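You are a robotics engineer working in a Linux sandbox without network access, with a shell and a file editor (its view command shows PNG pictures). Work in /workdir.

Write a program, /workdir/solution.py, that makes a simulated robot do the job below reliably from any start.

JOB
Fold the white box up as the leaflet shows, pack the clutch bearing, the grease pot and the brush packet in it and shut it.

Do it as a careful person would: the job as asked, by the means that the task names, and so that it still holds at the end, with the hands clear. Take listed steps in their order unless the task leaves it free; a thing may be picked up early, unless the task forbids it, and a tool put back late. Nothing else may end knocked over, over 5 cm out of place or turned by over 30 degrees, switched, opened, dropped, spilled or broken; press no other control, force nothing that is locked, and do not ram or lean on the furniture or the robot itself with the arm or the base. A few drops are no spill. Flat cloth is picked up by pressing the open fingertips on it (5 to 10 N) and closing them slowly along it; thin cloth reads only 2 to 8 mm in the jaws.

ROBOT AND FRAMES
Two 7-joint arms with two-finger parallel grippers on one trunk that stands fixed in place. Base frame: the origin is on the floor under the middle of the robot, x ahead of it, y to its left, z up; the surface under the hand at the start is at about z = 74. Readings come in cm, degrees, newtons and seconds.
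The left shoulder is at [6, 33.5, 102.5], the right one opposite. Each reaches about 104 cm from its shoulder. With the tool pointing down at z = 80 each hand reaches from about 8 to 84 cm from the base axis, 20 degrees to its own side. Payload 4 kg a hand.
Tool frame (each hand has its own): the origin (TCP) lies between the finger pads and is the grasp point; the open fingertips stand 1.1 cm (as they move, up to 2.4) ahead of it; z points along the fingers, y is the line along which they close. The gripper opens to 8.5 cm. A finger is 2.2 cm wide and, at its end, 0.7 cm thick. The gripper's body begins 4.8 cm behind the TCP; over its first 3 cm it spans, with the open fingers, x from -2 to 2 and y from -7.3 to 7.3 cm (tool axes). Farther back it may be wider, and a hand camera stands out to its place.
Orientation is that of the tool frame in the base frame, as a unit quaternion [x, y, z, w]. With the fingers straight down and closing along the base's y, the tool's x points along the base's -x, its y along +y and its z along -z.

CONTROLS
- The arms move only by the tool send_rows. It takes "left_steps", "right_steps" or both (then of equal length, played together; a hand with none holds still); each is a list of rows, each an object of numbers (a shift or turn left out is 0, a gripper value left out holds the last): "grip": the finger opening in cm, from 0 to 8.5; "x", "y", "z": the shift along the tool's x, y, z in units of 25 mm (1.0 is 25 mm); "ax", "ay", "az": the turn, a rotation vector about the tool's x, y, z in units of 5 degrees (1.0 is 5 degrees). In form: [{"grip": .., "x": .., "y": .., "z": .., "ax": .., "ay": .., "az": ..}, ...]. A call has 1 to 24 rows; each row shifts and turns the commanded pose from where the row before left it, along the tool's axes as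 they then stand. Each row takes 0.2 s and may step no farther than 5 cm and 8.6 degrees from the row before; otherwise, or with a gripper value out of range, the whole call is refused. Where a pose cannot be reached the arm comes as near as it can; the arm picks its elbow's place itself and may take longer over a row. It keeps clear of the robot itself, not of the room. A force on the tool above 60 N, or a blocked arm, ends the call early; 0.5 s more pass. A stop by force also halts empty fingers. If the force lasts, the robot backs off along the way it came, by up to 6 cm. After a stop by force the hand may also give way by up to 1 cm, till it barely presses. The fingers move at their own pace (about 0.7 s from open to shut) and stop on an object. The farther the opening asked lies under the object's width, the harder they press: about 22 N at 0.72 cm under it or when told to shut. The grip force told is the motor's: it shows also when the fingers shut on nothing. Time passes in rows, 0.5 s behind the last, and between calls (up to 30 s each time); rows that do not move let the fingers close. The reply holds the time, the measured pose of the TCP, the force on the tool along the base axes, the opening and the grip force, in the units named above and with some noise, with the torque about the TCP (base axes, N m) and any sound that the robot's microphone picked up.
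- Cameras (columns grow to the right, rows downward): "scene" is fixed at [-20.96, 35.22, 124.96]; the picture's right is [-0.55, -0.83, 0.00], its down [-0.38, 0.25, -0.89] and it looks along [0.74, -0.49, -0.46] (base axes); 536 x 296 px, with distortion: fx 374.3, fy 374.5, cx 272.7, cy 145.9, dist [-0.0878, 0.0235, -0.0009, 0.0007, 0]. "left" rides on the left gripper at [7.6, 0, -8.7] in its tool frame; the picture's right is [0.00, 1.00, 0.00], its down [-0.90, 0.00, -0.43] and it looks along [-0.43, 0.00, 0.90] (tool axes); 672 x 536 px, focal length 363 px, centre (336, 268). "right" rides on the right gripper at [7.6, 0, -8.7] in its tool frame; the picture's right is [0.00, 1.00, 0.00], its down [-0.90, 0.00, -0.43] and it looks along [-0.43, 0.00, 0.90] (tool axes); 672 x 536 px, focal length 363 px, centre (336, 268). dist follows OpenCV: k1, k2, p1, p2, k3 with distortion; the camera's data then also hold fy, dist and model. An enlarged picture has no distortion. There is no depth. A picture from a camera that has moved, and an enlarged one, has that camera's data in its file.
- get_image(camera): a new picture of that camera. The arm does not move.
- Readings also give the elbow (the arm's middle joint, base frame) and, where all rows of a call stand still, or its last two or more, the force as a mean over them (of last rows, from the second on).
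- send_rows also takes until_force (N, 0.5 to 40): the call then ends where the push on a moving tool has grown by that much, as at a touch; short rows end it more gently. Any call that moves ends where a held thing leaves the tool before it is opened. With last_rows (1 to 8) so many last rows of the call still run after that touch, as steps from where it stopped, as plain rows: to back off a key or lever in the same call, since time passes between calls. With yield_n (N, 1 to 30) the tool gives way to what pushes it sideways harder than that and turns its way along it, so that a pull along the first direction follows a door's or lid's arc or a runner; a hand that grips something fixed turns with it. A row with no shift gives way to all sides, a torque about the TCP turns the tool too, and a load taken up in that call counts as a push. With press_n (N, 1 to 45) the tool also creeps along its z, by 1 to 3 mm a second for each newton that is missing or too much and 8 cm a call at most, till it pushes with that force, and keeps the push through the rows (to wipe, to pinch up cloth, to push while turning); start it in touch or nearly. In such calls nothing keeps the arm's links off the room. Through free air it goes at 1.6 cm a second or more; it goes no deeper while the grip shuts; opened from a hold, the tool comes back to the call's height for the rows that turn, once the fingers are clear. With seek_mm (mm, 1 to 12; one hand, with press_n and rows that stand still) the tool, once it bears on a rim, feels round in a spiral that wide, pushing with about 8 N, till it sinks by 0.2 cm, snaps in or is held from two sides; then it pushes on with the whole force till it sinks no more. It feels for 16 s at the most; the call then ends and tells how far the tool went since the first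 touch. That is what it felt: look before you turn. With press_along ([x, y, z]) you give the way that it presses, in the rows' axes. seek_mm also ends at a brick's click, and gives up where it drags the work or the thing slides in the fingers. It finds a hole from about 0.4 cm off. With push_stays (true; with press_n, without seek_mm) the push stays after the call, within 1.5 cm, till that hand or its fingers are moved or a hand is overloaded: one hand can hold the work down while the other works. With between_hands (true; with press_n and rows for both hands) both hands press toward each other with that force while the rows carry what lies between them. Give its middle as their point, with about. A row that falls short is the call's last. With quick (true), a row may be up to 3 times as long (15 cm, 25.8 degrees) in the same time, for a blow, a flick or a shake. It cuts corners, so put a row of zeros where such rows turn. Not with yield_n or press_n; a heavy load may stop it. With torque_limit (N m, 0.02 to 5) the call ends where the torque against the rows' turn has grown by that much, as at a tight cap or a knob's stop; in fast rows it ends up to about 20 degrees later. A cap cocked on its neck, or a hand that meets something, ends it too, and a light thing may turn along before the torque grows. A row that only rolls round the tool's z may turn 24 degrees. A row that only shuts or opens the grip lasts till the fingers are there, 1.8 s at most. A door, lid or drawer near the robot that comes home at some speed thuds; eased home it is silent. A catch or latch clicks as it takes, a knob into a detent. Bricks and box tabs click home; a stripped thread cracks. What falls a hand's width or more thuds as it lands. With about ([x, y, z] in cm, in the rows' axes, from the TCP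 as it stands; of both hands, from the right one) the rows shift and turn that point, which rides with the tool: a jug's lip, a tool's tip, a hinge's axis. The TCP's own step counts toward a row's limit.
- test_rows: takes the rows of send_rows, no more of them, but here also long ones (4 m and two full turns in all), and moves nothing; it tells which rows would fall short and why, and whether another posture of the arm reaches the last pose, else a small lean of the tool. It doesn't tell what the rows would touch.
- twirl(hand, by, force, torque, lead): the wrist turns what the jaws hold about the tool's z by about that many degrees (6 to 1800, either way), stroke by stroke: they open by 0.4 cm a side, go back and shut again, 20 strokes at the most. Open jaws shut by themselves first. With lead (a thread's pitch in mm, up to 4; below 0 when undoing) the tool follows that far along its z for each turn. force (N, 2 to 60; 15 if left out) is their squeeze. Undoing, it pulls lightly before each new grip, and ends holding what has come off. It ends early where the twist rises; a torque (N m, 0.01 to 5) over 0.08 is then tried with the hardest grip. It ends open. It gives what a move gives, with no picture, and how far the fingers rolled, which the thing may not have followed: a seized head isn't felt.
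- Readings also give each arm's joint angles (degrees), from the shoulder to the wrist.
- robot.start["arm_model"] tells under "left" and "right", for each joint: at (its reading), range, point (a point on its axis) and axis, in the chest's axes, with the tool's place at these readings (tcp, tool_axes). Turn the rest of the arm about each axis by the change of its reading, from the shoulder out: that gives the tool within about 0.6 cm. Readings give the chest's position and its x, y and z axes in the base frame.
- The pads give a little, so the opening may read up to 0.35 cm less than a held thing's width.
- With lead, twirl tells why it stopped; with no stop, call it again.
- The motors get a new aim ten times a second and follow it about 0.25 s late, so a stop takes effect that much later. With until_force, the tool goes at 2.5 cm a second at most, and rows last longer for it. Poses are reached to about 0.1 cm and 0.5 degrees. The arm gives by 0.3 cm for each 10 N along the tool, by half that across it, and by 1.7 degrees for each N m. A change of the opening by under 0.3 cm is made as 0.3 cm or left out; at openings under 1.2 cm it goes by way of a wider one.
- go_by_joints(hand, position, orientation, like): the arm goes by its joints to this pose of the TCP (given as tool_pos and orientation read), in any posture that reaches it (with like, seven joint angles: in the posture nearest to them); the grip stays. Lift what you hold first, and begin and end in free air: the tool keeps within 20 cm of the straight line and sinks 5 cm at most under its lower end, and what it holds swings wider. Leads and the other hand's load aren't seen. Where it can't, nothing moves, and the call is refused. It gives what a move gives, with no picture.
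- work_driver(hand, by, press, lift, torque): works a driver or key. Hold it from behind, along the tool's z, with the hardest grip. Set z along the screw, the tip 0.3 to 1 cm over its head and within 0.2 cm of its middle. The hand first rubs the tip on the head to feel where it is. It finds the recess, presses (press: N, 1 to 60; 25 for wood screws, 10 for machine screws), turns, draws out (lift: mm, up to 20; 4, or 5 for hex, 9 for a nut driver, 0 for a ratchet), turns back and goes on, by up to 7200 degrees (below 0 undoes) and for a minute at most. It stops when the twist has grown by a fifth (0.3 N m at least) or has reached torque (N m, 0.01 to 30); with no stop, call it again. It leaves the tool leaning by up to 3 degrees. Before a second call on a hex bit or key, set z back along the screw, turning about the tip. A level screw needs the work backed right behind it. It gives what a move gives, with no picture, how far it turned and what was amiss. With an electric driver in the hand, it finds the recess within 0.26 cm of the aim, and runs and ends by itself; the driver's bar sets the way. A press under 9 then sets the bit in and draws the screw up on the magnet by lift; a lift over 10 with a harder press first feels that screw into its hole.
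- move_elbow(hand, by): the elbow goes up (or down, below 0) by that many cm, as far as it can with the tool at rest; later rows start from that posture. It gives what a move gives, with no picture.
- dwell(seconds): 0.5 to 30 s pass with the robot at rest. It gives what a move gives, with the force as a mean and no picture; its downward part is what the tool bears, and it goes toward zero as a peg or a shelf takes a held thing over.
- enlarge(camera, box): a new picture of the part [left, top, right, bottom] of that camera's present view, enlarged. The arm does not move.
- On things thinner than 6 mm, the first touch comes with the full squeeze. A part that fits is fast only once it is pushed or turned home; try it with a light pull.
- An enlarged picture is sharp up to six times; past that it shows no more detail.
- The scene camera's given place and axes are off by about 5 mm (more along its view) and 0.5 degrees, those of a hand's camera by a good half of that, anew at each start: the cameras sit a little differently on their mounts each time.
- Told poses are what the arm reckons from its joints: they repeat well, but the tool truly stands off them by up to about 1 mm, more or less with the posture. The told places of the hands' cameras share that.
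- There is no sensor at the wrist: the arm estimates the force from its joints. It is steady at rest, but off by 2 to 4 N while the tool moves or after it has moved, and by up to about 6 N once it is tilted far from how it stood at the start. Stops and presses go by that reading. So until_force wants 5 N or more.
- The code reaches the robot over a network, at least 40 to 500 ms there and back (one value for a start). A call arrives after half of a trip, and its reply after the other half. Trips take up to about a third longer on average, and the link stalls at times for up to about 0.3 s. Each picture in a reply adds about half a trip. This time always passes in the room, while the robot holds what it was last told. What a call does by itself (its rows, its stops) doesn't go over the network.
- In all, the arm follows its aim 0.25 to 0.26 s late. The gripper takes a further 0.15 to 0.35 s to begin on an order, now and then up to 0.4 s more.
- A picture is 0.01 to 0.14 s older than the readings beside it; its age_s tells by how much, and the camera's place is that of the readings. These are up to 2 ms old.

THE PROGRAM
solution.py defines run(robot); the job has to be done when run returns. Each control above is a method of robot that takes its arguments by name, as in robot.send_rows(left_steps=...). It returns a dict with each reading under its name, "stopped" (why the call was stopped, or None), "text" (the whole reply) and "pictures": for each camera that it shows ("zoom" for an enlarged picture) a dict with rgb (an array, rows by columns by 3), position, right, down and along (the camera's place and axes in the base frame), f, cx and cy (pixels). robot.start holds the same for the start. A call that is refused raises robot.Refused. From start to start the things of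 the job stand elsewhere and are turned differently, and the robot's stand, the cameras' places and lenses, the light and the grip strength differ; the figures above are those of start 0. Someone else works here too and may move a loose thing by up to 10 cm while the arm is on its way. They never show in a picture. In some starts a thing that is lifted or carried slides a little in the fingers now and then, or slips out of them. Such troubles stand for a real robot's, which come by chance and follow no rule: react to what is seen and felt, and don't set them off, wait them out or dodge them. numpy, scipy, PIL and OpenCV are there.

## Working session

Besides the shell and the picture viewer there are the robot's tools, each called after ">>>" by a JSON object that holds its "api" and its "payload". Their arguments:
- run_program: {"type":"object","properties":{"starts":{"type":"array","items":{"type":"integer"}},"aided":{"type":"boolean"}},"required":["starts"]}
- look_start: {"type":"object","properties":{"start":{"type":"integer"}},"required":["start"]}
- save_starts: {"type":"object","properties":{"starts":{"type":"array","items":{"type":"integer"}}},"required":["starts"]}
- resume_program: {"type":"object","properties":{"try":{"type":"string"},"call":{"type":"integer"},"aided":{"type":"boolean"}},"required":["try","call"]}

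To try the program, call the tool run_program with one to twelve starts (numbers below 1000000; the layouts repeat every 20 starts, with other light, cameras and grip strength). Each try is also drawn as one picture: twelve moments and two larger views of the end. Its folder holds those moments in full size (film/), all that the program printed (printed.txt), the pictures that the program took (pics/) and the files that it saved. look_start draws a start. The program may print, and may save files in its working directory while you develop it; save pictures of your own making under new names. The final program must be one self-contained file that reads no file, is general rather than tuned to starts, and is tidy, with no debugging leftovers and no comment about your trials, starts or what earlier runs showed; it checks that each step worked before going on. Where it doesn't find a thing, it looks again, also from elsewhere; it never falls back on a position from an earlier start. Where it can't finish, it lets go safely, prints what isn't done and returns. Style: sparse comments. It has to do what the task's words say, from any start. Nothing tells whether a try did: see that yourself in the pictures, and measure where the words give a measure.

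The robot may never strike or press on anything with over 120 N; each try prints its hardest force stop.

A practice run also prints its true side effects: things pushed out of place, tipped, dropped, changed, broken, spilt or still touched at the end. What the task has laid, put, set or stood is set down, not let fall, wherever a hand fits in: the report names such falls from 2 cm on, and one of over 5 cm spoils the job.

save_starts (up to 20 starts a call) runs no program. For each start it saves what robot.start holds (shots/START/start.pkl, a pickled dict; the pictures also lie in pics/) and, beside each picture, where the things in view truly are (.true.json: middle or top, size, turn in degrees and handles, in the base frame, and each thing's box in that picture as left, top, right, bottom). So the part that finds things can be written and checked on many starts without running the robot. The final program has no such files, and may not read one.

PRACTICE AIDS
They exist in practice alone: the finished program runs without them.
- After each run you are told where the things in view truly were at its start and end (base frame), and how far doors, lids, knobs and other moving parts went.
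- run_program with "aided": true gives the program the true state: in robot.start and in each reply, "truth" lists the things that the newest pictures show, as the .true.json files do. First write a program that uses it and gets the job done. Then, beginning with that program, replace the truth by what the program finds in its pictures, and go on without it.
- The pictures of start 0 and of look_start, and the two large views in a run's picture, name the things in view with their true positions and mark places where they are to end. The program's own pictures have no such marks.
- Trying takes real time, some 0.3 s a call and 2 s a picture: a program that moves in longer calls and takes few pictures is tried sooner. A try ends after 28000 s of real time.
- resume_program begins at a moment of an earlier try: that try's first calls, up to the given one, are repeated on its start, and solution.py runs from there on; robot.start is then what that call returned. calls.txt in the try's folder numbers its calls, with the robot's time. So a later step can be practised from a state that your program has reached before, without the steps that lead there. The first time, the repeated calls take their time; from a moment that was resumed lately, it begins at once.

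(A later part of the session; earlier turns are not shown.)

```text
truly, parts that move: white box right back ear turns from 90 (shut) to 0 (open) degrees: 0 at the start, -65.5 to 145.7 on the way, 90 at the end; white box right side turns from 90 (shut) to 0 (open) degrees: 0 at the start, 0 to 156.5 on the way, 89.1 at the end; white box back wall turns from 90 (shut) to 0 (open) degrees: -0 at the start, -0.2 to 90.6 on the way, 90.6 at the end; white box right lid wing turns from 90 (shut) to 0 (open) degrees: 0 at the start, 0 to 96.8 on the way, 87.2 at the end; white box lid turns from 90 (shut) to 0 (open) degrees: 0 at the start, -5.6 to 90.4 on the way, 90.4 at the end; white box right front ear turns from 90 (shut) to 0 (open) degrees: -0 at the start, -65.5 to 147.4 on the way, 89.5 at the end; white box left lid wing turns from 90 (shut) to 0 (open) degrees: 0 at the start, 0 to 99.3 on the way, 87.3 at the end; white box front wall turns from 90 (shut) to 0 (open) degrees: -0 at the start, -0 to 90.6 on the way, 89.4 at the end
Trying to make room: the clutch bearing is not in the fingers.
The box is folded, packed and shut.

start 712: the program ran to its end; ended at 681 s after 323 calls; force stops 0; side effects: none; picture: runs/055_start712/film.png
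truly, at the start (base frame, cm): white box middle [50.3, -3.6, 74.1], turned -108.0 degrees; clutch bearing middle [42.9, 15.4, 74.9], turned -118.0 degrees; white box inside top [50.4, -3.6, 74.3], turned -108.0 degrees; grease pot middle [50.7, 15.9, 74.9], turned 67.0 degrees; brush packet middle [58.0, 12.7, 74.9], turned 4.0 degrees; white box left front ear middle [43.2, 8.9, 74.1], turned to -0.0 degrees (shut 90.0, open 0.0); white box right side middle [47.3, -12.9, 74.1], turned to 0.0 degrees (shut 90.0, open 0.0); white box right front ear middle [37.4, -9.7, 74.1], turned to -0.0 degrees (shut 90.0, open 0.0); white box left side middle [53.2, 5.7, 74.1], turned to 0.0 degrees (shut 90.0, open 0.0); white box front wall middle [40.5, -0.5, 74.1], turned to -0.0 degrees (shut 90.0, open 0.0); white box right back ear middle [57.1, -15.9, 74.1], turned to 0.0 degrees (shut 90.0, open 0.0); white box wall top middle [38.2, 0.2, 74.1], turned to 0.0 degrees (shut 90.0, open 0.0); white box inner wall middle [35.9, 1.0, 74.1], turned to 0.0 degrees (shut 90.0, open 0.0); white box back wall middle [60.1, -6.7, 74.1], turned to -0.0 degrees (shut 90.0, open 0.0); red t-shirt middle [69.1, 48.0, 79.3], its own corners (two of the hem, then the upper outer ends) [[78.5, 45.2, 74.2], [73.7, 47.1, 74.1], [78.9, 56.1, 75.3], [76.9, 52.7, 74.4]], the middle of its top edge [66.6, 47.7, 83.3], 11% lying open; white box left back ear middle [62.9, 2.6, 74.1], turned to 0.0 degrees (shut 90.0, open 0.0)
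truly, at the end (base frame, cm): white box left lid wing middle [40.2, 12.9, 76.6], turned to 87.2 degrees (shut 90.0, open 0.0); white box right lid wing middle [41.2, -1.6, 76.6], turned to 87.3 degrees (shut 90.0, open 0.0); white box left side middle [40.0, 13.3, 76.3], turned to 89.1 degrees (shut 90.0, open 0.0); white box right side middle [41.0, -2.0, 76.3], turned to 89.4 degrees (shut 90.0, open 0.0); white box lid middle [40.9, 5.7, 78.2], turned to 90.6 degrees (shut 90.0, open 0.0); white box back wall middle [48.6, 6.2, 76.3], turned to 90.6 degrees (shut 90.0, open 0.0); white box wall top middle [32.7, 5.1, 78.4], turned to 82.1 degrees (shut 90.0, open 0.0); white box lid flap middle [33.6, 5.2, 76.4], turned to 99.8 degrees (shut 90.0, open 0.0); white box inner wall middle [33.0, 5.2, 76.4], turned to 96.9 degrees (shut 90.0, open 0.0); white box front wall middle [32.3, 5.1, 76.3], turned to 89.4 degrees (shut 90.0, open 0.0); red t-shirt middle [69.1, 48.0, 79.3], its own corners (two of the hem, then the upper outer ends) [[78.5, 45.2, 74.2], [73.7, 47.1, 74.1], [78.9, 56.1, 75.3], [76.9, 52.7, 74.4]], the middle of its top edge [66.6, 47.7, 83.3], 11% lying open
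truly, parts that move: white box left front ear turns from 90 (shut) to 0 (open) degrees: -0 at the start, -63.6 to 146.8 on the way, 89.5 at the end; white box right side turns from 90 (shut) to 0 (open) degrees: 0 at the start, 0 to 149.1 on the way, 89.4 at the end; white box right front ear turns from 90 (shut) to 0 (open) degrees: -0 at the start, -39.4 to 149 on the way, 89.5 at the end; white box left side turns from 90 (shut) to 0 (open) degrees: 0 at the start, 0 to 155.9 on the way, 89.1 at the end; white box front wall turns from 90 (shut) to 0 (open) degrees: -0 at the start, -0 to 90.6 on the way, 89.4 at the end; white box right back ear turns from 90 (shut) to 0 (open) degrees: 0 at the start, -39.4 to 146.9 on the way, 90 at the end; white box wall top turns from 90 (shut) to 0 (open) degrees: 0 at the start, 0 to 97.9 on the way, 82.1 at the end; white box inner wall turns from 90 (shut) to 0 (open) degrees: 0 at the start, 0 to 109.3 on the way, 96.9 at the end
Trying to make room: the fingers met something on the way down to the grease pot.
Trying to pack the clutch bearing: stopped in row 2 (left hand): the held thing left the tool.
The box is folded, packed and shut.

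start 814: the program ran to its end; ended at 724 s after 331 calls; force stops 1, the hardest at 60 N; side effects: none; picture: runs/055_start814/film.png
truly, at the start (base frame, cm): white box middle [46.1, 0.1, 74.1], turned -92.0 degrees; clutch bearing middle [38.1, 23.7, 74.9], turned -54.0 degrees; white box inside top [46.3, 0.1, 74.3], turned -92.0 degrees; grease pot middle [46.5, 22.3, 74.9], turned 89.0 degrees; brush packet middle [57.1, 21.8, 74.9], turned 11.0 degrees; white box right back ear middle [56.0, -10.0, 74.1], turned to 0.0 degrees (shut 90.0, open 0.0); white box right side middle [45.8, -9.7, 74.1], turned to 0.0 degrees (shut 90.0, open 0.0); white box back wall middle [56.4, -0.2, 74.1], turned to -0.0 degrees (shut 90.0, open 0.0); white box right lid wing middle [66.2, -9.3, 74.1], turned to 0.0 degrees (shut 90.0, open 0.0); white box right front ear middle [35.4, -9.4, 74.1], turned to -0.0 degrees (shut 90.0, open 0.0); white box lid middle [66.1, -0.5, 74.1], turned to 0.0 degrees (shut 90.0, open 0.0); red t-shirt middle [64.1, 52.9, 79.3], its own corners (two of the hem, then the upper outer ends) [[73.6, 50.2, 74.2], [68.7, 52.0, 74.1], [73.9, 61.1, 75.3], [71.9, 57.7, 74.4]], the middle of its top edge [61.6, 52.7, 83.3], 11% lying open; box leaflet middle [67.0, -37.5, 87.3], turned -83.0 degrees; white box front wall middle [35.8, 0.4, 74.1], turned to -0.0 degrees (shut 90.0, open 0.0); white box left back ear middle [56.6, 9.5, 74.1], turned to 0.0 degrees (shut 90.0, open 0.0); white box wall top middle [33.4, 0.4, 74.1], turned to 0.0 degrees (shut 90.0, open 0.0)
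truly, at the end (base frame, cm): white box inside top [39.8, 11.8, 74.3], turned -87.0 degrees; white box right lid wing middle [40.2, 4.6, 76.5], turned to 87.4 degrees (shut 90.0, open 0.0); white box left lid wing middle [39.4, 19.1, 76.5], turned to 87.3 degrees (shut 90.0, open 0.0); white box right side middle [40.0, 4.2, 76.3], turned to 89.9 degrees (shut 90.0, open 0.0); white box left side middle [39.2, 19.5, 76.3], turned to 89.6 degrees (shut 90.0, open 0.0); white box lid middle [40.0, 11.8, 78.1], turned to 90.9 degrees (shut 90.0, open 0.0); white box wall top middle [31.7, 11.4, 78.4], turned to 81.2 degrees (shut 90.0, open 0.0); white box back wall middle [47.7, 12.2, 76.3], turned to 90.6 degrees (shut 90.0, open 0.0); white box lid flap middle [32.7, 11.5, 76.3], turned to 97.1 degrees (shut 90.0, open 0.0); white box inner wall middle [32.1, 11.4, 76.4], turned to 97.7 degrees (shut 90.0, open 0.0); white box front wall middle [31.4, 11.4, 76.3], turned to 89.4 degrees (shut 90.0, open 0.0); red t-shirt middle [64.1, 52.9, 79.3], its own corners (two of the hem, then the upper outer ends) [[73.6, 50.2, 74.2], [68.7, 52.0, 74.1], [73.9, 61.1, 75.3], [71.9, 57.7, 74.4]], the middle of its top edge [61.6, 52.7, 83.3], 11% lying open; box leaflet middle [67.0, -37.5, 87.3], turned -83.0 degrees
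truly, parts that move: white box right back ear turns from 90 (shut) to 0 (open) degrees: 0 at the start, -52.3 to 147.8 on the way, 90 at the end; white box right side turns from 90 (shut) to 0 (open) degrees: 0 at the start, 0 to 152.5 on the way, 89.9 at the end; white box back wall turns from 90 (shut) to 0 (open) degrees: -0 at the start, -0.1 to 90.6 on the way, 90.6 at the end; white box right lid wing turns from 90 (shut) to 0 (open) degrees: 0 at the start, 0 to 97.2 on the way, 87.4 at the end; white box right front ear turns from 90 (shut) to 0 (open) degrees: -0 at the start, -52.4 to 147.1 on the way, 89.5 at the end; white box lid turns from 90 (shut) to 0 (open) degrees: 0 at the start, -12.4 to 90.9 on the way, 90.9 at the end; white box front wall turns from 90 (shut) to 0 (open) degrees: -0 at the start, -0 to 90.4 on the way, 89.4 at the end; white box left back ear turns from 90 (shut) to 0 (open) degrees: 0 at the start, -60.8 to 147.4 on the way, 90 at the end
Trying to stand a side up: stopped in row 4 (left hand): the force on the tool passed its limit at 60 N (the readings are from after the stop).
Trying to stand a side up: the left side did not stay up.
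The box is folded, packed and shut.

start 916: the program ran to its end; ended at 670 s after 316 calls; force stops 0; side effects: none; picture: runs/055_start916/film.png
truly, at the start (base frame, cm): white box middle [37.0, -25.9, 74.1], turned -78.0 degrees; clutch bearing middle [32.8, 1.6, 74.9], turned -63.0 degrees; white box inside top [37.1, -25.9, 74.3], turned -78.0 degrees; grease pot middle [40.6, 2.7, 74.9], turned 86.0 degrees; brush packet middle [49.7, 2.4, 74.9], turned 14.0 degrees; box leaflet middle [60.0, -58.5, 87.3], turned -91.0 degrees; white box right back ear middle [49.0, -33.3, 74.1], turned to 0.0 degrees (shut 90.0, open 0.0); white box right lid wing middle [58.7, -30.2, 74.1], turned to 0.0 degrees (shut 90.0, open 0.0); white box right side middle [39.0, -35.4, 74.1], turned to 0.0 degrees (shut 90.0, open 0.0); white box left back ear middle [44.9, -14.2, 74.1], turned to 0.0 degrees (shut 90.0, open 0.0); white box left lid wing middle [55.0, -13.0, 74.1], turned to 0.0 degrees (shut 90.0, open 0.0); white box back wall middle [47.0, -23.7, 74.1], turned to -0.0 degrees (shut 90.0, open 0.0); white box lid middle [56.5, -21.7, 74.1], turned to 0.0 degrees (shut 90.0, open 0.0); white box left side middle [34.9, -16.3, 74.1], turned to 0.0 degrees (shut 90.0, open 0.0); red t-shirt middle [59.1, 32.9, 79.3], its own corners (two of the hem, then the upper outer ends) [[68.5, 30.2, 74.2], [63.7, 32.1, 74.1], [68.9, 41.1, 75.3], [66.9, 37.7, 74.4]], the middle of its top edge [56.6, 32.7, 83.3], 11% lying open; white box right front ear middle [28.8, -37.6, 74.1], turned to -0.0 degrees (shut 90.0, open 0.0)
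truly, at the end (base frame, cm): white box middle [36.5, -6.6, 74.2], turned -95.0 degrees; clutch bearing middle [33.9, 19.7, 74.9], turned -63.0 degrees; white box inside top [36.6, -6.6, 74.3], turned -95.0 degrees; grease pot middle [41.0, 13.3, 74.9], turned 102.0 degrees; brush packet middle [49.0, 13.6, 74.9], turned -90.0 degrees; white box left side middle [37.2, 1.3, 76.3], turned to 83.5 degrees (shut 90.0, open 0.0); white box left back ear middle [45.1, -1.8, 76.5], turned to 82.9 degrees (shut 90.0, open 0.0); white box left front ear middle [28.7, -0.5, 76.5], turned to 79.5 degrees (shut 90.0, open 0.0); white box back wall middle [46.7, -7.5, 74.2], turned to 0.0 degrees (shut 90.0, open 0.0); white box right back ear middle [44.1, -12.9, 76.5], turned to 82.3 degrees (shut 90.0, open 0.0); white box left lid wing middle [57.5, 0.3, 74.2], turned to 0.0 degrees (shut 90.0, open 0.0); white box front wall middle [26.2, -5.6, 74.2], turned to 0.3 degrees (shut 90.0, open 0.0); white box right side middle [35.7, -14.5, 76.2], turned to 82.3 degrees (shut 90.0, open 0.0); white box right front ear middle [27.8, -11.2, 76.6], turned to 82.2 degrees (shut 90.0, open 0.0); white box wall top middle [23.8, -5.4, 74.2], turned to -0.3 degrees (shut 90.0, open 0.0); white box lid middle [56.4, -8.4, 74.2], turned to -0.0 degrees (shut 90.0, open 0.0)
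truly, parts that move: white box right back ear turns from 90 (shut) to 0 (open) degrees: 0 at the start, -56.4 to 147.6 on the way, 82.3 at the end; white box right lid wing turns from 90 (shut) to 0 (open) degrees: 0 at the start, 0 to 0 on the way, 0 at the end; white box right side turns from 90 (shut) to 0 (open) degrees: 0 at the start, 0 to 153.7 on the way, 82.3 at the end; white box left back ear turns from 90 (shut) to 0 (open) degrees: 0 at the start, -65 to 149.6 on the way, 82.9 at the end; white box left lid wing turns from 90 (shut) to 0 (open) degrees: 0 at the start, 0 to 0 on the way, 0 at the end; white box back wall turns from 90 (shut) to 0 (open) degrees: -0 at the start, -0 to 0.1 on the way, 0 at the end; white box lid turns from 90 (shut) to 0 (open) degrees: 0 at the start, -0.1 to 0 on the way, -0 at the end; white box left side turns from 90 (shut) to 0 (open) degrees: 0 at the start, 0 to 156.3 on the way, 83.5 at the end
Trying to find the box and the things: not all three things are to be seen.
Trying to stand a side up: the right side did not stay up.
Trying to stand a side up: the right side did not stay up.
Trying to stand a side up: the right side did not stay up.
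Trying to raise the front wall: the front wall did not come up.
Trying to raise the front wall: the front wall did not come up.
Trying to raise the front wall: the front wall did not come up.
Trying to raise the front wall: the front wall did not come up.
Trying to raise the front wall: the front wall did not come up.
Trying to raise the front wall: the front wall did not come up.
Not done: raise the front wall, and what follows it.

start 1018: the program ran to its end; ended at 583 s after 289 calls; force stops 0; side effects: none; picture: runs/055_start1018/film.png
truly, at the start (base frame, cm): white box middle [40.5, -6.1, 74.1], turned -99.0 degrees; clutch bearing middle [33.6, 16.2, 74.9], turned -96.0 degrees; white box inside top [40.6, -6.2, 74.3], turned -99.0 degrees; grease pot middle [40.8, 14.9, 74.9], turned 100.0 degrees; brush packet middle [50.0, 16.7, 74.9], turned 8.0 degrees; red t-shirt middle [59.1, 47.9, 79.3], its own corners (two of the hem, then the upper outer ends) [[68.5, 45.2, 74.2], [63.7, 47.1, 74.1], [68.9, 56.1, 75.3], [66.9, 52.7, 74.4]], the middle of its top edge [56.6, 47.7, 83.3], 11% lying open; white box right back ear middle [49.0, -17.3, 74.1], turned to 0.0 degrees (shut 90.0, open 0.0); white box right lid wing middle [59.2, -17.9, 74.1], turned to 0.0 degrees (shut 90.0, open 0.0); white box back wall middle [50.6, -7.7, 74.1], turned to -0.0 degrees (shut 90.0, open 0.0); white box lid middle [60.2, -9.2, 74.1], turned to 0.0 degrees (shut 90.0, open 0.0); white box right side middle [39.0, -15.8, 74.1], turned to 0.0 degrees (shut 90.0, open 0.0); white box left back ear middle [52.0, 1.9, 74.1], turned to 0.0 degrees (shut 90.0, open 0.0); white box left lid wing middle [61.9, -0.6, 74.1], turned to 0.0 degrees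 (shut 90.0, open 0.0); white box lid flap middle [69.4, -10.6, 74.1], turned to 0.0 degrees (shut 90.0, open 0.0); box leaflet middle [62.6, -42.4, 87.3], turned -82.0 degrees; white box left side middle [42.0, 3.5, 74.1], turned to 0.0 degrees (shut 90.0, open 0.0)
truly, at the end (base frame, cm): white box inside top [39.4, 5.6, 74.3], turned -89.0 degrees; white box right lid wing middle [39.6, -1.7, 76.6], turned to 87.3 degrees (shut 90.0, open 0.0); white box right side middle [39.4, -2.1, 76.3], turned to 89.6 degrees (shut 90.0, open 0.0); white box left lid wing middle [39.3, 12.8, 76.6], turned to 87.2 degrees (shut 90.0, open 0.0); white box left side middle [39.1, 13.2, 76.3], turned to 89.2 degrees (shut 90.0, open 0.0); white box lid middle [39.7, 5.6, 78.2], turned to 90.7 degrees (shut 90.0, open 0.0); white box wall top middle [31.4, 5.4, 78.4], turned to 81.4 degrees (shut 90.0, open 0.0); white box back wall middle [47.4, 5.7, 76.3], turned to 90.6 degrees (shut 90.0, open 0.0); white box lid flap middle [32.4, 5.4, 76.4], turned to 100.0 degrees (shut 90.0, open 0.0); white box inner wall middle [31.8, 5.4, 76.4], turned to 97.5 degrees (shut 90.0, open 0.0); white box front wall middle [31.1, 5.4, 76.3], turned to 89.4 degrees (shut 90.0, open 0.0); red t-shirt middle [59.1, 47.9, 79.3], its own corners (two of the hem, then the upper outer ends) [[68.5, 45.2, 74.2], [63.7, 47.1, 74.1], [68.9, 56.1, 75.3], [66.9, 52.7, 74.4]], the middle of its top edge [56.6, 47.7, 83.3], 11% lying open; box leaflet middle [62.6, -42.4, 87.3], turned -82.0 degrees
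truly, parts that move: white box right back ear turns from 90 (shut) to 0 (open) degrees: 0 at the start, -61.7 to 148.6 on the way, 90 at the end; white box right lid wing turns from 90 (shut) to 0 (open) degrees: 0 at the start, 0 to 101.9 on the way, 87.3 at the end; white box back wall turns from 90 (shut) to 0 (open) degrees: -0 at the start, -0.3 to 90.6 on the way, 90.6 at the end; white box lid turns from 90 (shut) to 0 (open) degrees: 0 at the start, -8.3 to 90.7 on the way, 90.7 at the end; white box right side turns from 90 (shut) to 0 (open) degrees: 0 at the start, 0 to 155.3 on the way, 89.6 at the end; white box left back ear turns from 90 (shut) to 0 (open) degrees: 0 at the start, -60.9 to 147.1 on the way, 90 at the end; white box left lid wing turns from 90 (shut) to 0 (open) degrees: 0 at the start, 0 to 95.9 on the way, 87.2 at the end; white box lid flap turns from 90 (shut) to 0 (open) degrees: 0 at the start, 0 to 169 on the way, 100 at the end
The box is folded, packed and shut.

start 1121: the program ran to its end; ended at 688 s after 309 calls; force stops 0; side effects: none; picture: runs/055_start1121/film.png
truly, at the start (base frame, cm): white box middle [43.5, -15.4, 74.1], turned -86.0 degrees; clutch bearing middle [37.6, 4.8, 74.9], turned -81.0 degrees; white box inside top [43.7, -15.4, 74.3], turned -86.0 degrees; grease pot middle [46.2, 7.5, 74.9], turned 108.0 degrees; brush packet middle [55.8, 3.2, 74.9], turned 14.0 degrees; white box right side middle [44.3, -25.2, 74.1], turned to 0.0 degrees (shut 90.0, open 0.0); white box right back ear middle [54.4, -24.4, 74.1], turned to 0.0 degrees (shut 90.0, open 0.0); white box back wall middle [53.8, -14.7, 74.1], turned to -0.0 degrees (shut 90.0, open 0.0); white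 box right front ear middle [33.8, -26.0, 74.1], turned to -0.0 degrees (shut 90.0, open 0.0); white box right lid wing middle [64.4, -22.7, 74.1], turned to 0.0 degrees (shut 90.0, open 0.0); white box front wall middle [33.3, -16.2, 74.1], turned to -0.0 degrees (shut 90.0, open 0.0); white box lid middle [63.5, -13.9, 74.1], turned to 0.0 degrees (shut 90.0, open 0.0); white box wall top middle [30.8, -16.4, 74.1], turned to 0.0 degrees (shut 90.0, open 0.0); white box left side middle [42.8, -5.7, 74.1], turned to 0.0 degrees (shut 90.0, open 0.0); white box left back ear middle [53.0, -4.9, 74.1], turned to 0.0 degrees (shut 90.0, open 0.0); white box inner wall middle [28.4, -16.6, 74.1], turned to 0.0 degrees (shut 90.0, open 0.0)
truly, at the end (base frame, cm): white box left lid wing middle [39.7, 8.0, 76.6], turned to 87.3 degrees (shut 90.0, open 0.0); white box left side middle [39.5, 8.4, 76.3], turned to 89.6 degrees (shut 90.0, open 0.0); white box right lid wing middle [39.6, -6.5, 76.6], turned to 87.2 degrees (shut 90.0, open 0.0); white box right side middle [39.4, -7.0, 76.3], turned to 89.1 degrees (shut 90.0, open 0.0); white box lid middle [39.9, 0.7, 78.2], turned to 90.4 degrees (shut 90.0, open 0.0); white box wall top middle [31.6, 0.8, 78.4], turned to 82.1 degrees (shut 90.0, open 0.0); white box back wall middle [47.6, 0.7, 76.3], turned to 90.6 degrees (shut 90.0, open 0.0); white box lid flap middle [32.6, 0.8, 76.5], turned to 101.0 degrees (shut 90.0, open 0.0); white box inner wall middle [31.9, 0.8, 76.4], turned to 96.9 degrees (shut 90.0, open 0.0); white box front wall middle [31.2, 0.8, 76.3], turned to 89.3 degrees (shut 90.0, open 0.0)
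truly, parts that move: white box right side turns from 90 (shut) to 0 (open) degrees: 0 at the start, 0 to 151.7 on the way, 89.1 at the end; white box right back ear turns from 90 (shut) to 0 (open) degrees: 0 at the start, -49.3 to 145.9 on the way, 90 at the end; white box back wall turns from 90 (shut) to 0 (open) degrees: -0 at the start, -0.3 to 90.6 on the way, 90.6 at the end; white box right front ear turns from 90 (shut) to 0 (open) degrees: -0 at the start, -49.3 to 144.4 on the way, 89.5 at the end; white box right lid wing turns from 90 (shut) to 0 (open) degrees: 0 at the start, 0 to 99.3 on the way, 87.2 at the end; white box front wall turns from 90 (shut) to 0 (open) degrees: -0 at the start, -0 to 90.5 on the way, 89.3 at the end; white box lid turns from 90 (shut) to 0 (open) degrees: 0 at the start, -8.1 to 90.4 on the way, 90.4 at the end; white box wall top turns from 90 (shut) to 0 (open) degrees: 0 at the start, 0 to 97.9 on the way, 82.1 at the end
Trying to raise the front wall: the front wall did not come up.
The box is folded, packed and shut.

start 1225: the program ran to its end; ended at 95 s after 63 calls; force stops 0; side effects: none; picture: runs/055_start1225/film.png
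truly, at the start (base frame, cm): white box middle [50.3, -0.1, 74.1], turned -69.0 degrees; clutch bearing middle [42.5, 24.4, 74.9], turned -94.0 degrees; white box inside top [50.5, -0.1, 74.3], turned -69.0 degrees; grease pot middle [52.2, 21.6, 74.9], turned 123.0 degrees; brush packet middle [62.1, 22.9, 74.9], turned 20.0 degrees; white box front wall middle [40.7, -3.8, 74.1], turned to -0.0 degrees (shut 90.0, open 0.0); white box right front ear middle [44.0, -12.9, 74.1], turned to -0.0 degrees (shut 90.0, open 0.0); white box wall top middle [38.4, -4.6, 74.1], turned to 0.0 degrees (shut 90.0, open 0.0); white box right side middle [53.8, -9.3, 74.1], turned to 0.0 degrees (shut 90.0, open 0.0); white box inner wall middle [36.2, -5.5, 74.1], turned to 0.0 degrees (shut 90.0, open 0.0); white box left front ear middle [37.1, 5.3, 74.1], turned to -0.0 degrees (shut 90.0, open 0.0); white box left side middle [46.9, 9.0, 74.1], turned to 0.0 degrees (shut 90.0, open 0.0); red t-shirt middle [69.1, 53.0, 79.3], its own corners (two of the hem, then the upper outer ends) [[78.5, 50.2, 74.2], [73.7, 52.1, 74.1], [78.9, 61.1, 75.3], [76.9, 57.7, 74.4]], the middle of its top edge [66.6, 52.7, 83.3], 11% lying open; white box back wall middle [59.9, 3.5, 74.1], turned to -0.0 degrees (shut 90.0, open 0.0); white box right back ear middle [63.3, -5.6, 74.1], turned to 0.0 degrees (shut 90.0, open 0.0); white box left back ear middle [56.4, 12.6, 74.1], turned to 0.0 degrees (shut 90.0, open 0.0)
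truly, at the end (base frame, cm): white box middle [50.3, -0.1, 74.1], turned -69.0 degrees; clutch bearing middle [42.2, 29.9, 74.9], turned -94.0 degrees; white box inside top [50.5, -0.1, 74.3], turned -69.0 degrees; grease pot middle [52.4, 29.7, 74.9], turned 124.0 degrees; brush packet middle [62.1, 22.9, 74.9], turned 20.0 degrees; white box wall top middle [38.4, -4.6, 74.1], turned to 0.0 degrees (shut 90.0, open 0.0); white box inner wall middle [36.2, -5.5, 74.1], turned to 0.0 degrees (shut 90.0, open 0.0); white box front wall middle [40.7, -3.8, 74.1], turned to -0.0 degrees (shut 90.0, open 0.0); white box left front ear middle [37.1, 5.3, 74.1], turned to -0.0 degrees (shut 90.0, open 0.0); white box right front ear middle [44.0, -12.9, 74.1], turned to -0.0 degrees (shut 90.0, open 0.0); white box left side middle [46.9, 9.0, 74.1], turned to 0.0 degrees (shut 90.0, open 0.0); white box right side middle [53.8, -9.3, 74.1], turned to 0.0 degrees (shut 90.0, open 0.0); white box back wall middle [59.9, 3.5, 74.1], turned to -0.0 degrees (shut 90.0, open 0.0); white box left back ear middle [56.4, 12.6, 74.1], turned to 0.0 degrees (shut 90.0, open 0.0); white box lid middle [69.1, 7.0, 74.1], turned to 0.0 degrees (shut 90.0, open 0.0); white box left lid wing middle [66.2, 15.3, 74.1], turned to 0.0 degrees (shut 90.0, open 0.0)
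truly, parts that move: white box front wall turns from 90 (shut) to 0 (open) degrees: -0 at the start, -0 to -0 on the way, -0 at the end; white box right front ear turns from 90 (shut) to 0 (open) degrees: -0 at the start, -0 to -0 on the way, -0 at the end; white box wall top turns from 90 (shut) to 0 (open) degrees: 0 at the start, 0 to 0 on the way, 0 at the end; white box right side turns from 90 (shut) to 0 (open) degrees: 0 at the start, 0 to 0 on the way, 0 at the end; white box inner wall turns from 90 (shut) to 0 (open) degrees: 0 at the start, 0 to 0 on the way, 0 at the end; white box left front ear turns from 90 (shut) to 0 (open) degrees: -0 at the start, -0 to -0 on the way, -0 at the end; white box left side turns from 90 (shut) to 0 (open) degrees: 0 at the start, 0 to 0 on the way, 0 at the end; white box back wall turns from 90 (shut) to 0 (open) degrees: -0 at the start, -0 to -0 on the way, -0 at the end
Trying to make room: a pose is out of reach.
Trying to make room: a pose is out of reach.
Trying to make room: a pose is out of reach.
Trying to make room: a pose is out of reach.
Trying to make room: a pose is out of reach.
Trying to make room: a pose is out of reach.
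Not done: make room, and what follows it.
```

```bash
cd /workdir && ls && ls runs | tail -20 && wc -l src/*.py && cat dev/build.sh && cat src/10_motion.py
```

```text
__pycache__
dev
pics
runs
shots
solution.py
src
start0
tmp
053_start28
053_start30
053_start33
053_start34
053_start35
053_start37
053_start38
053_start39
055_start1018
055_start102
055_start1121
055_start1225
055_start203
055_start304
055_start406
055_start508
055_start610
055_start712
055_start814
055_start916
  190 src/10_motion.py
  207 src/20_vision.py
   54 src/30_ways.py
  622 src/40_job.py
   50 src/90_dev.py
 1123 total
#!/bin/bash
# usage: build.sh [python statements] | build.sh final
cd /workdir
if [ "$1" = final ]; then cat src/[1-4]0_*.py | grep -v '#D$' > solution.py
else cat src/[1-4]0_*.py src/90_dev.py > solution.py; echo "$1" >> solution.py; fi
python3 -m py_compile solution.py && wc -l solution.py
"""Folds the flat white box, packs three things in it and shuts it. Lengths are in cm, angles in degrees."""
import re
from contextlib import suppress

import cv2
import numpy as np
from scipy.ndimage import distance_transform_edt, uniform_filter1d
from scipy.optimize import least_squares
from scipy.spatial.transform import Rotation as Rot

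A = np.array
X, Y, Z = np.eye(3)
norm = np.linalg.norm
HANDS = ('left', 'right')
SHOULDERS = {'left': A([6, 33.5, 102.5]), 'right': A([6, -33.5, 102.5])}
POSTURE = [0, 20, 0, 80, 0, 80, 0]
TABLE, WRIST = 74., 30.95


class Trouble(Exception):
    """A step did not work out."""


def rot(axis, deg):
    return Rot.from_rotvec(A(axis, float) / norm(axis) * np.radians(deg)).as_matrix()


def cs(deg):
    return np.cos(np.radians(deg)), np.sin(np.radians(deg))


def azimuth(v):
    return np.degrees(np.arctan2(v[1], v[0]))


def tool(az=0, lean=0, toward=X):
    """Fingers down, camera toward azimuth az, the hand leaning toward a level direction."""
    return rot(np.cross(Z, toward), lean) @ rot(Z, az) * [1, -1, -1]


def ahead(gap):
    """How far the fingertips stand ahead of the TCP."""
    return float(np.interp(gap, [0, 2, 4, 6, 8.5], [2.4, 2.33, 2.13, 1.8, 1.1]))


class Arms:
    """Moves fingertips in a work frame on the table. The frame may be mirrored, so that one way serves either hand:
    'own' is the hand on the frame's +y side."""

    def __init__(self, robot):
        self.robot, self.last, self.clicks = robot, dict(robot.start), 0
        self.cmd = {h: self.pose(h) for h in HANDS}
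        self.gap = {h: min(8.5, self.last[h + '_finger_gap']) for h in HANDS}
        self.frame()

    def frame(self, x=0, y=0, yaw=0, side=1):
        self.yaw, self.side, self.flip = yaw, side, [1, side, 1]
        self.origin, self.axes = A([x, y, TABLE]), rot(Z, yaw) * self.flip
        self.own, self.other = HANDS[::side]

    def pose(self, h):
        return A(self.last[h + '_tool_pos'], float), Rot.from_quat(self.last[h + '_orientation']).as_matrix()

    def force(self, h):
        return self.axes.T @ A(self.last[h + '_ft_force'], float)

    def opening(self, h):
        return self.last[h + '_finger_gap']

    def local(self, h):
        """The measured fingertip and tool axes in the work frame."""
        p, R = self.pose(h)
        return self.axes.T @ (p + R[:, 2] * ahead(self.gap[h]) - self.origin), self.axes.T @ R * self.flip

    def world(self, h, tip, R, gap):
        """The TCP's pose for this fingertip; the hand leans as far as it must to keep its wrist within reach."""
        tip, R = self.origin + self.axes @ A(tip, float), self.axes @ R * self.flip
        for _ in range(30):
            arm = tip - R[:, 2] * (ahead(gap) + WRIST) - SHOULDERS[h]
            if 26.5 < norm(arm) < 71:
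                break
            R = rot(np.cross(R[:, 2], arm), np.sign(norm(arm) - 50)) @ R
        return tip - R[:, 2] * ahead(gap), R

    def send(self, steps, **options):
        self.last.update(self.robot.send_rows(**{h + '_steps': rows for h, rows in steps.items()}, **options))
        self.clicks += ''.join(re.findall(r'heard:.*', self.last['text'])).count('click')
        notes(self)  #D
        if self.last['stopped']:
            self.cmd = {h: self.pose(h) for h in HANDS}
        elif 'out of reach' in self.last['text']:
            self.cmd = {h: self.pose(h) for h in HANDS}
            return 'a pose is out of reach'
        return self.last['stopped']

    @staticmethod
    def count(start, end, step):
        turn = np.degrees(Rot.from_matrix(start[1].T @ end[1]).magnitude())
        return int(max(1, np.ceil(norm(end[0] - start[0]) / step), np.ceil(turn / 8.4)))

    @staticmethod
    def rows(start, end, gap, n):
        (p0, R0), (p1, R1) = start, end
        turn = Rot.from_matrix(R0.T @ R1).as_rotvec() / n
        shifts = [(R0 @ Rot.from_rotvec(turn * i).as_matrix()).T @ (p1 - p0) / n for i in range(n)]
        return [dict(zip(('x', 'y', 'z', 'ax', 'ay', 'az', 'grip'), map(float, [*d / 2.5, *np.degrees(turn) / 5, gap]))) for d in shifts]

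    def goals(self, h, way):
        """A way is a list of (tip, axes[, step[, gap]]); step and gap also hold for the points that follow."""
        out, step, gap = [], 4.8, self.gap[h]
        for tip, R, *more in way:
            step, gap = (*more, *(step, gap)[len(more):])
            out.append((self.world(h, tip, R, gap), step, gap))
        return out

    def move(self, ways, loaded=False, carrying=False, **options):
        """The hands pass their points in step. Tells whether the touch asked for ended the move."""
        goals = {h: self.goals(h, way) for h, way in ways.items()}
        total, first = max(map(len, goals.values())), 0
        goals = {h: g + g[-1:] * (total - len(g)) for h, g in goals.items()}
        for _ in range(8):
            at, steps, owner = dict(self.cmd), {h: [] for h in goals}, []
            for k in range(first, total):
                n = max(self.count(at[h], *g[k][:2]) for h, g in goals.items())
                owner += [k] * n
                for h, g in goals.items():
                    steps[h] += self.rows(at[h], g[k][0], g[k][2], n)
                    at[h], self.gap[h] = g[k][0], g[k][2]
            for i in range(0, len(owner), 24):
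                why = self.send({h: rows[i:i + 24] for h, rows in steps.items()}, **options)
                if why:
                    break
            if not why:
                break
            if 'as was asked' in why:
                return True
            dbg('  ! stopped', why[:110])  #D
            if carrying or 'left the tool' not in why:
                raise Trouble(why.split(';')[0])
            # Card that slides over the pads is no lost load: go on from there.
            row = re.search(r'row (\d+)', why)
            first = owner[min(i + (int(row[1]) - 1 if row else 0), len(owner) - 1)]
        else:
            raise Trouble('the move keeps being stopped')
        misses = {h: norm(self.pose(h)[0] - at[h][0]) * (not loaded) for h in ways}
        for h, miss in misses.items():
            if miss > .3: dbg('  ! off', h, round(miss, 2), self.last[h + '_joint angles'], [l for l in self.last['text'].split('\n') if not re.match('left|right|chest|time', l)])  #D
            self.cmd[h] = self.pose(h) if miss > .3 else at[h]
        if max(misses.values()) > 2:
            raise Trouble('a hand did not get there')
        return False

    def go(self, h, *way, **options):
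        return self.move({h: way}, **options)

    def swing(self, h, tip, az=0, gap=0):
        """A way to an upright pose; the wrist turns round the side that its last joint allows."""
        start, R = self.local(h)
        wound = self.last[h + '_joint angles'][6] * (-1 if h == self.own else 1)
        now = (azimuth(R[:, 0]) - wound + 180) % 360 - 180 + wound
        n = int(abs(az - now) // 100) + 1
        return [(start + (A(tip) - start) * k / n, tool(now + (az - now) * k / n), 4.8, gap) for k in range(1, n + 1)]

    def settle(self, h, tip):
        """Takes a raised arm to this place with its elbow up and its joints far from their stops."""
        p, R = self.world(h, tip, tool(), self.gap[h])
        try:
            self.last.update(self.robot.go_by_joints(hand=h, position=p.tolist(), orientation=Rot.from_matrix(R).as_quat().tolist(), like=POSTURE))
            self.cmd[h] = self.pose(h)
            dbg('settled', h, self.last['time'], self.last[h + '_joint angles'], self.last['stopped'])  #D
        except self.robot.Refused as e:
            dbg('refused', h, e)  #D
            self.go(h, *self.swing(h, tip))

    def shift(self, h, by, n):
        return [dict(zip('xyz', map(float, self.pose(h)[1].T @ self.axes @ by / 2.5 / n)))] * n

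    def press(self, h, newtons, rows):
        down = [float(x) for x in -self.pose(h)[1][2]]
        why = self.send({h: rows}, press_n=newtons, press_along=down, push_stays=True)
        if why:
            raise Trouble(why.split(';')[0])

    def rise(self, h, by):
        """Lifts a hand straight up; in free air its measured pose is its commanded one."""
        self.send({h: self.shift(h, by * Z, 4) + [{}]})
        self.cmd[h] = self.pose(h)

    def wait(self, seconds):
        self.last.update(self.robot.dwell(seconds=seconds))
```

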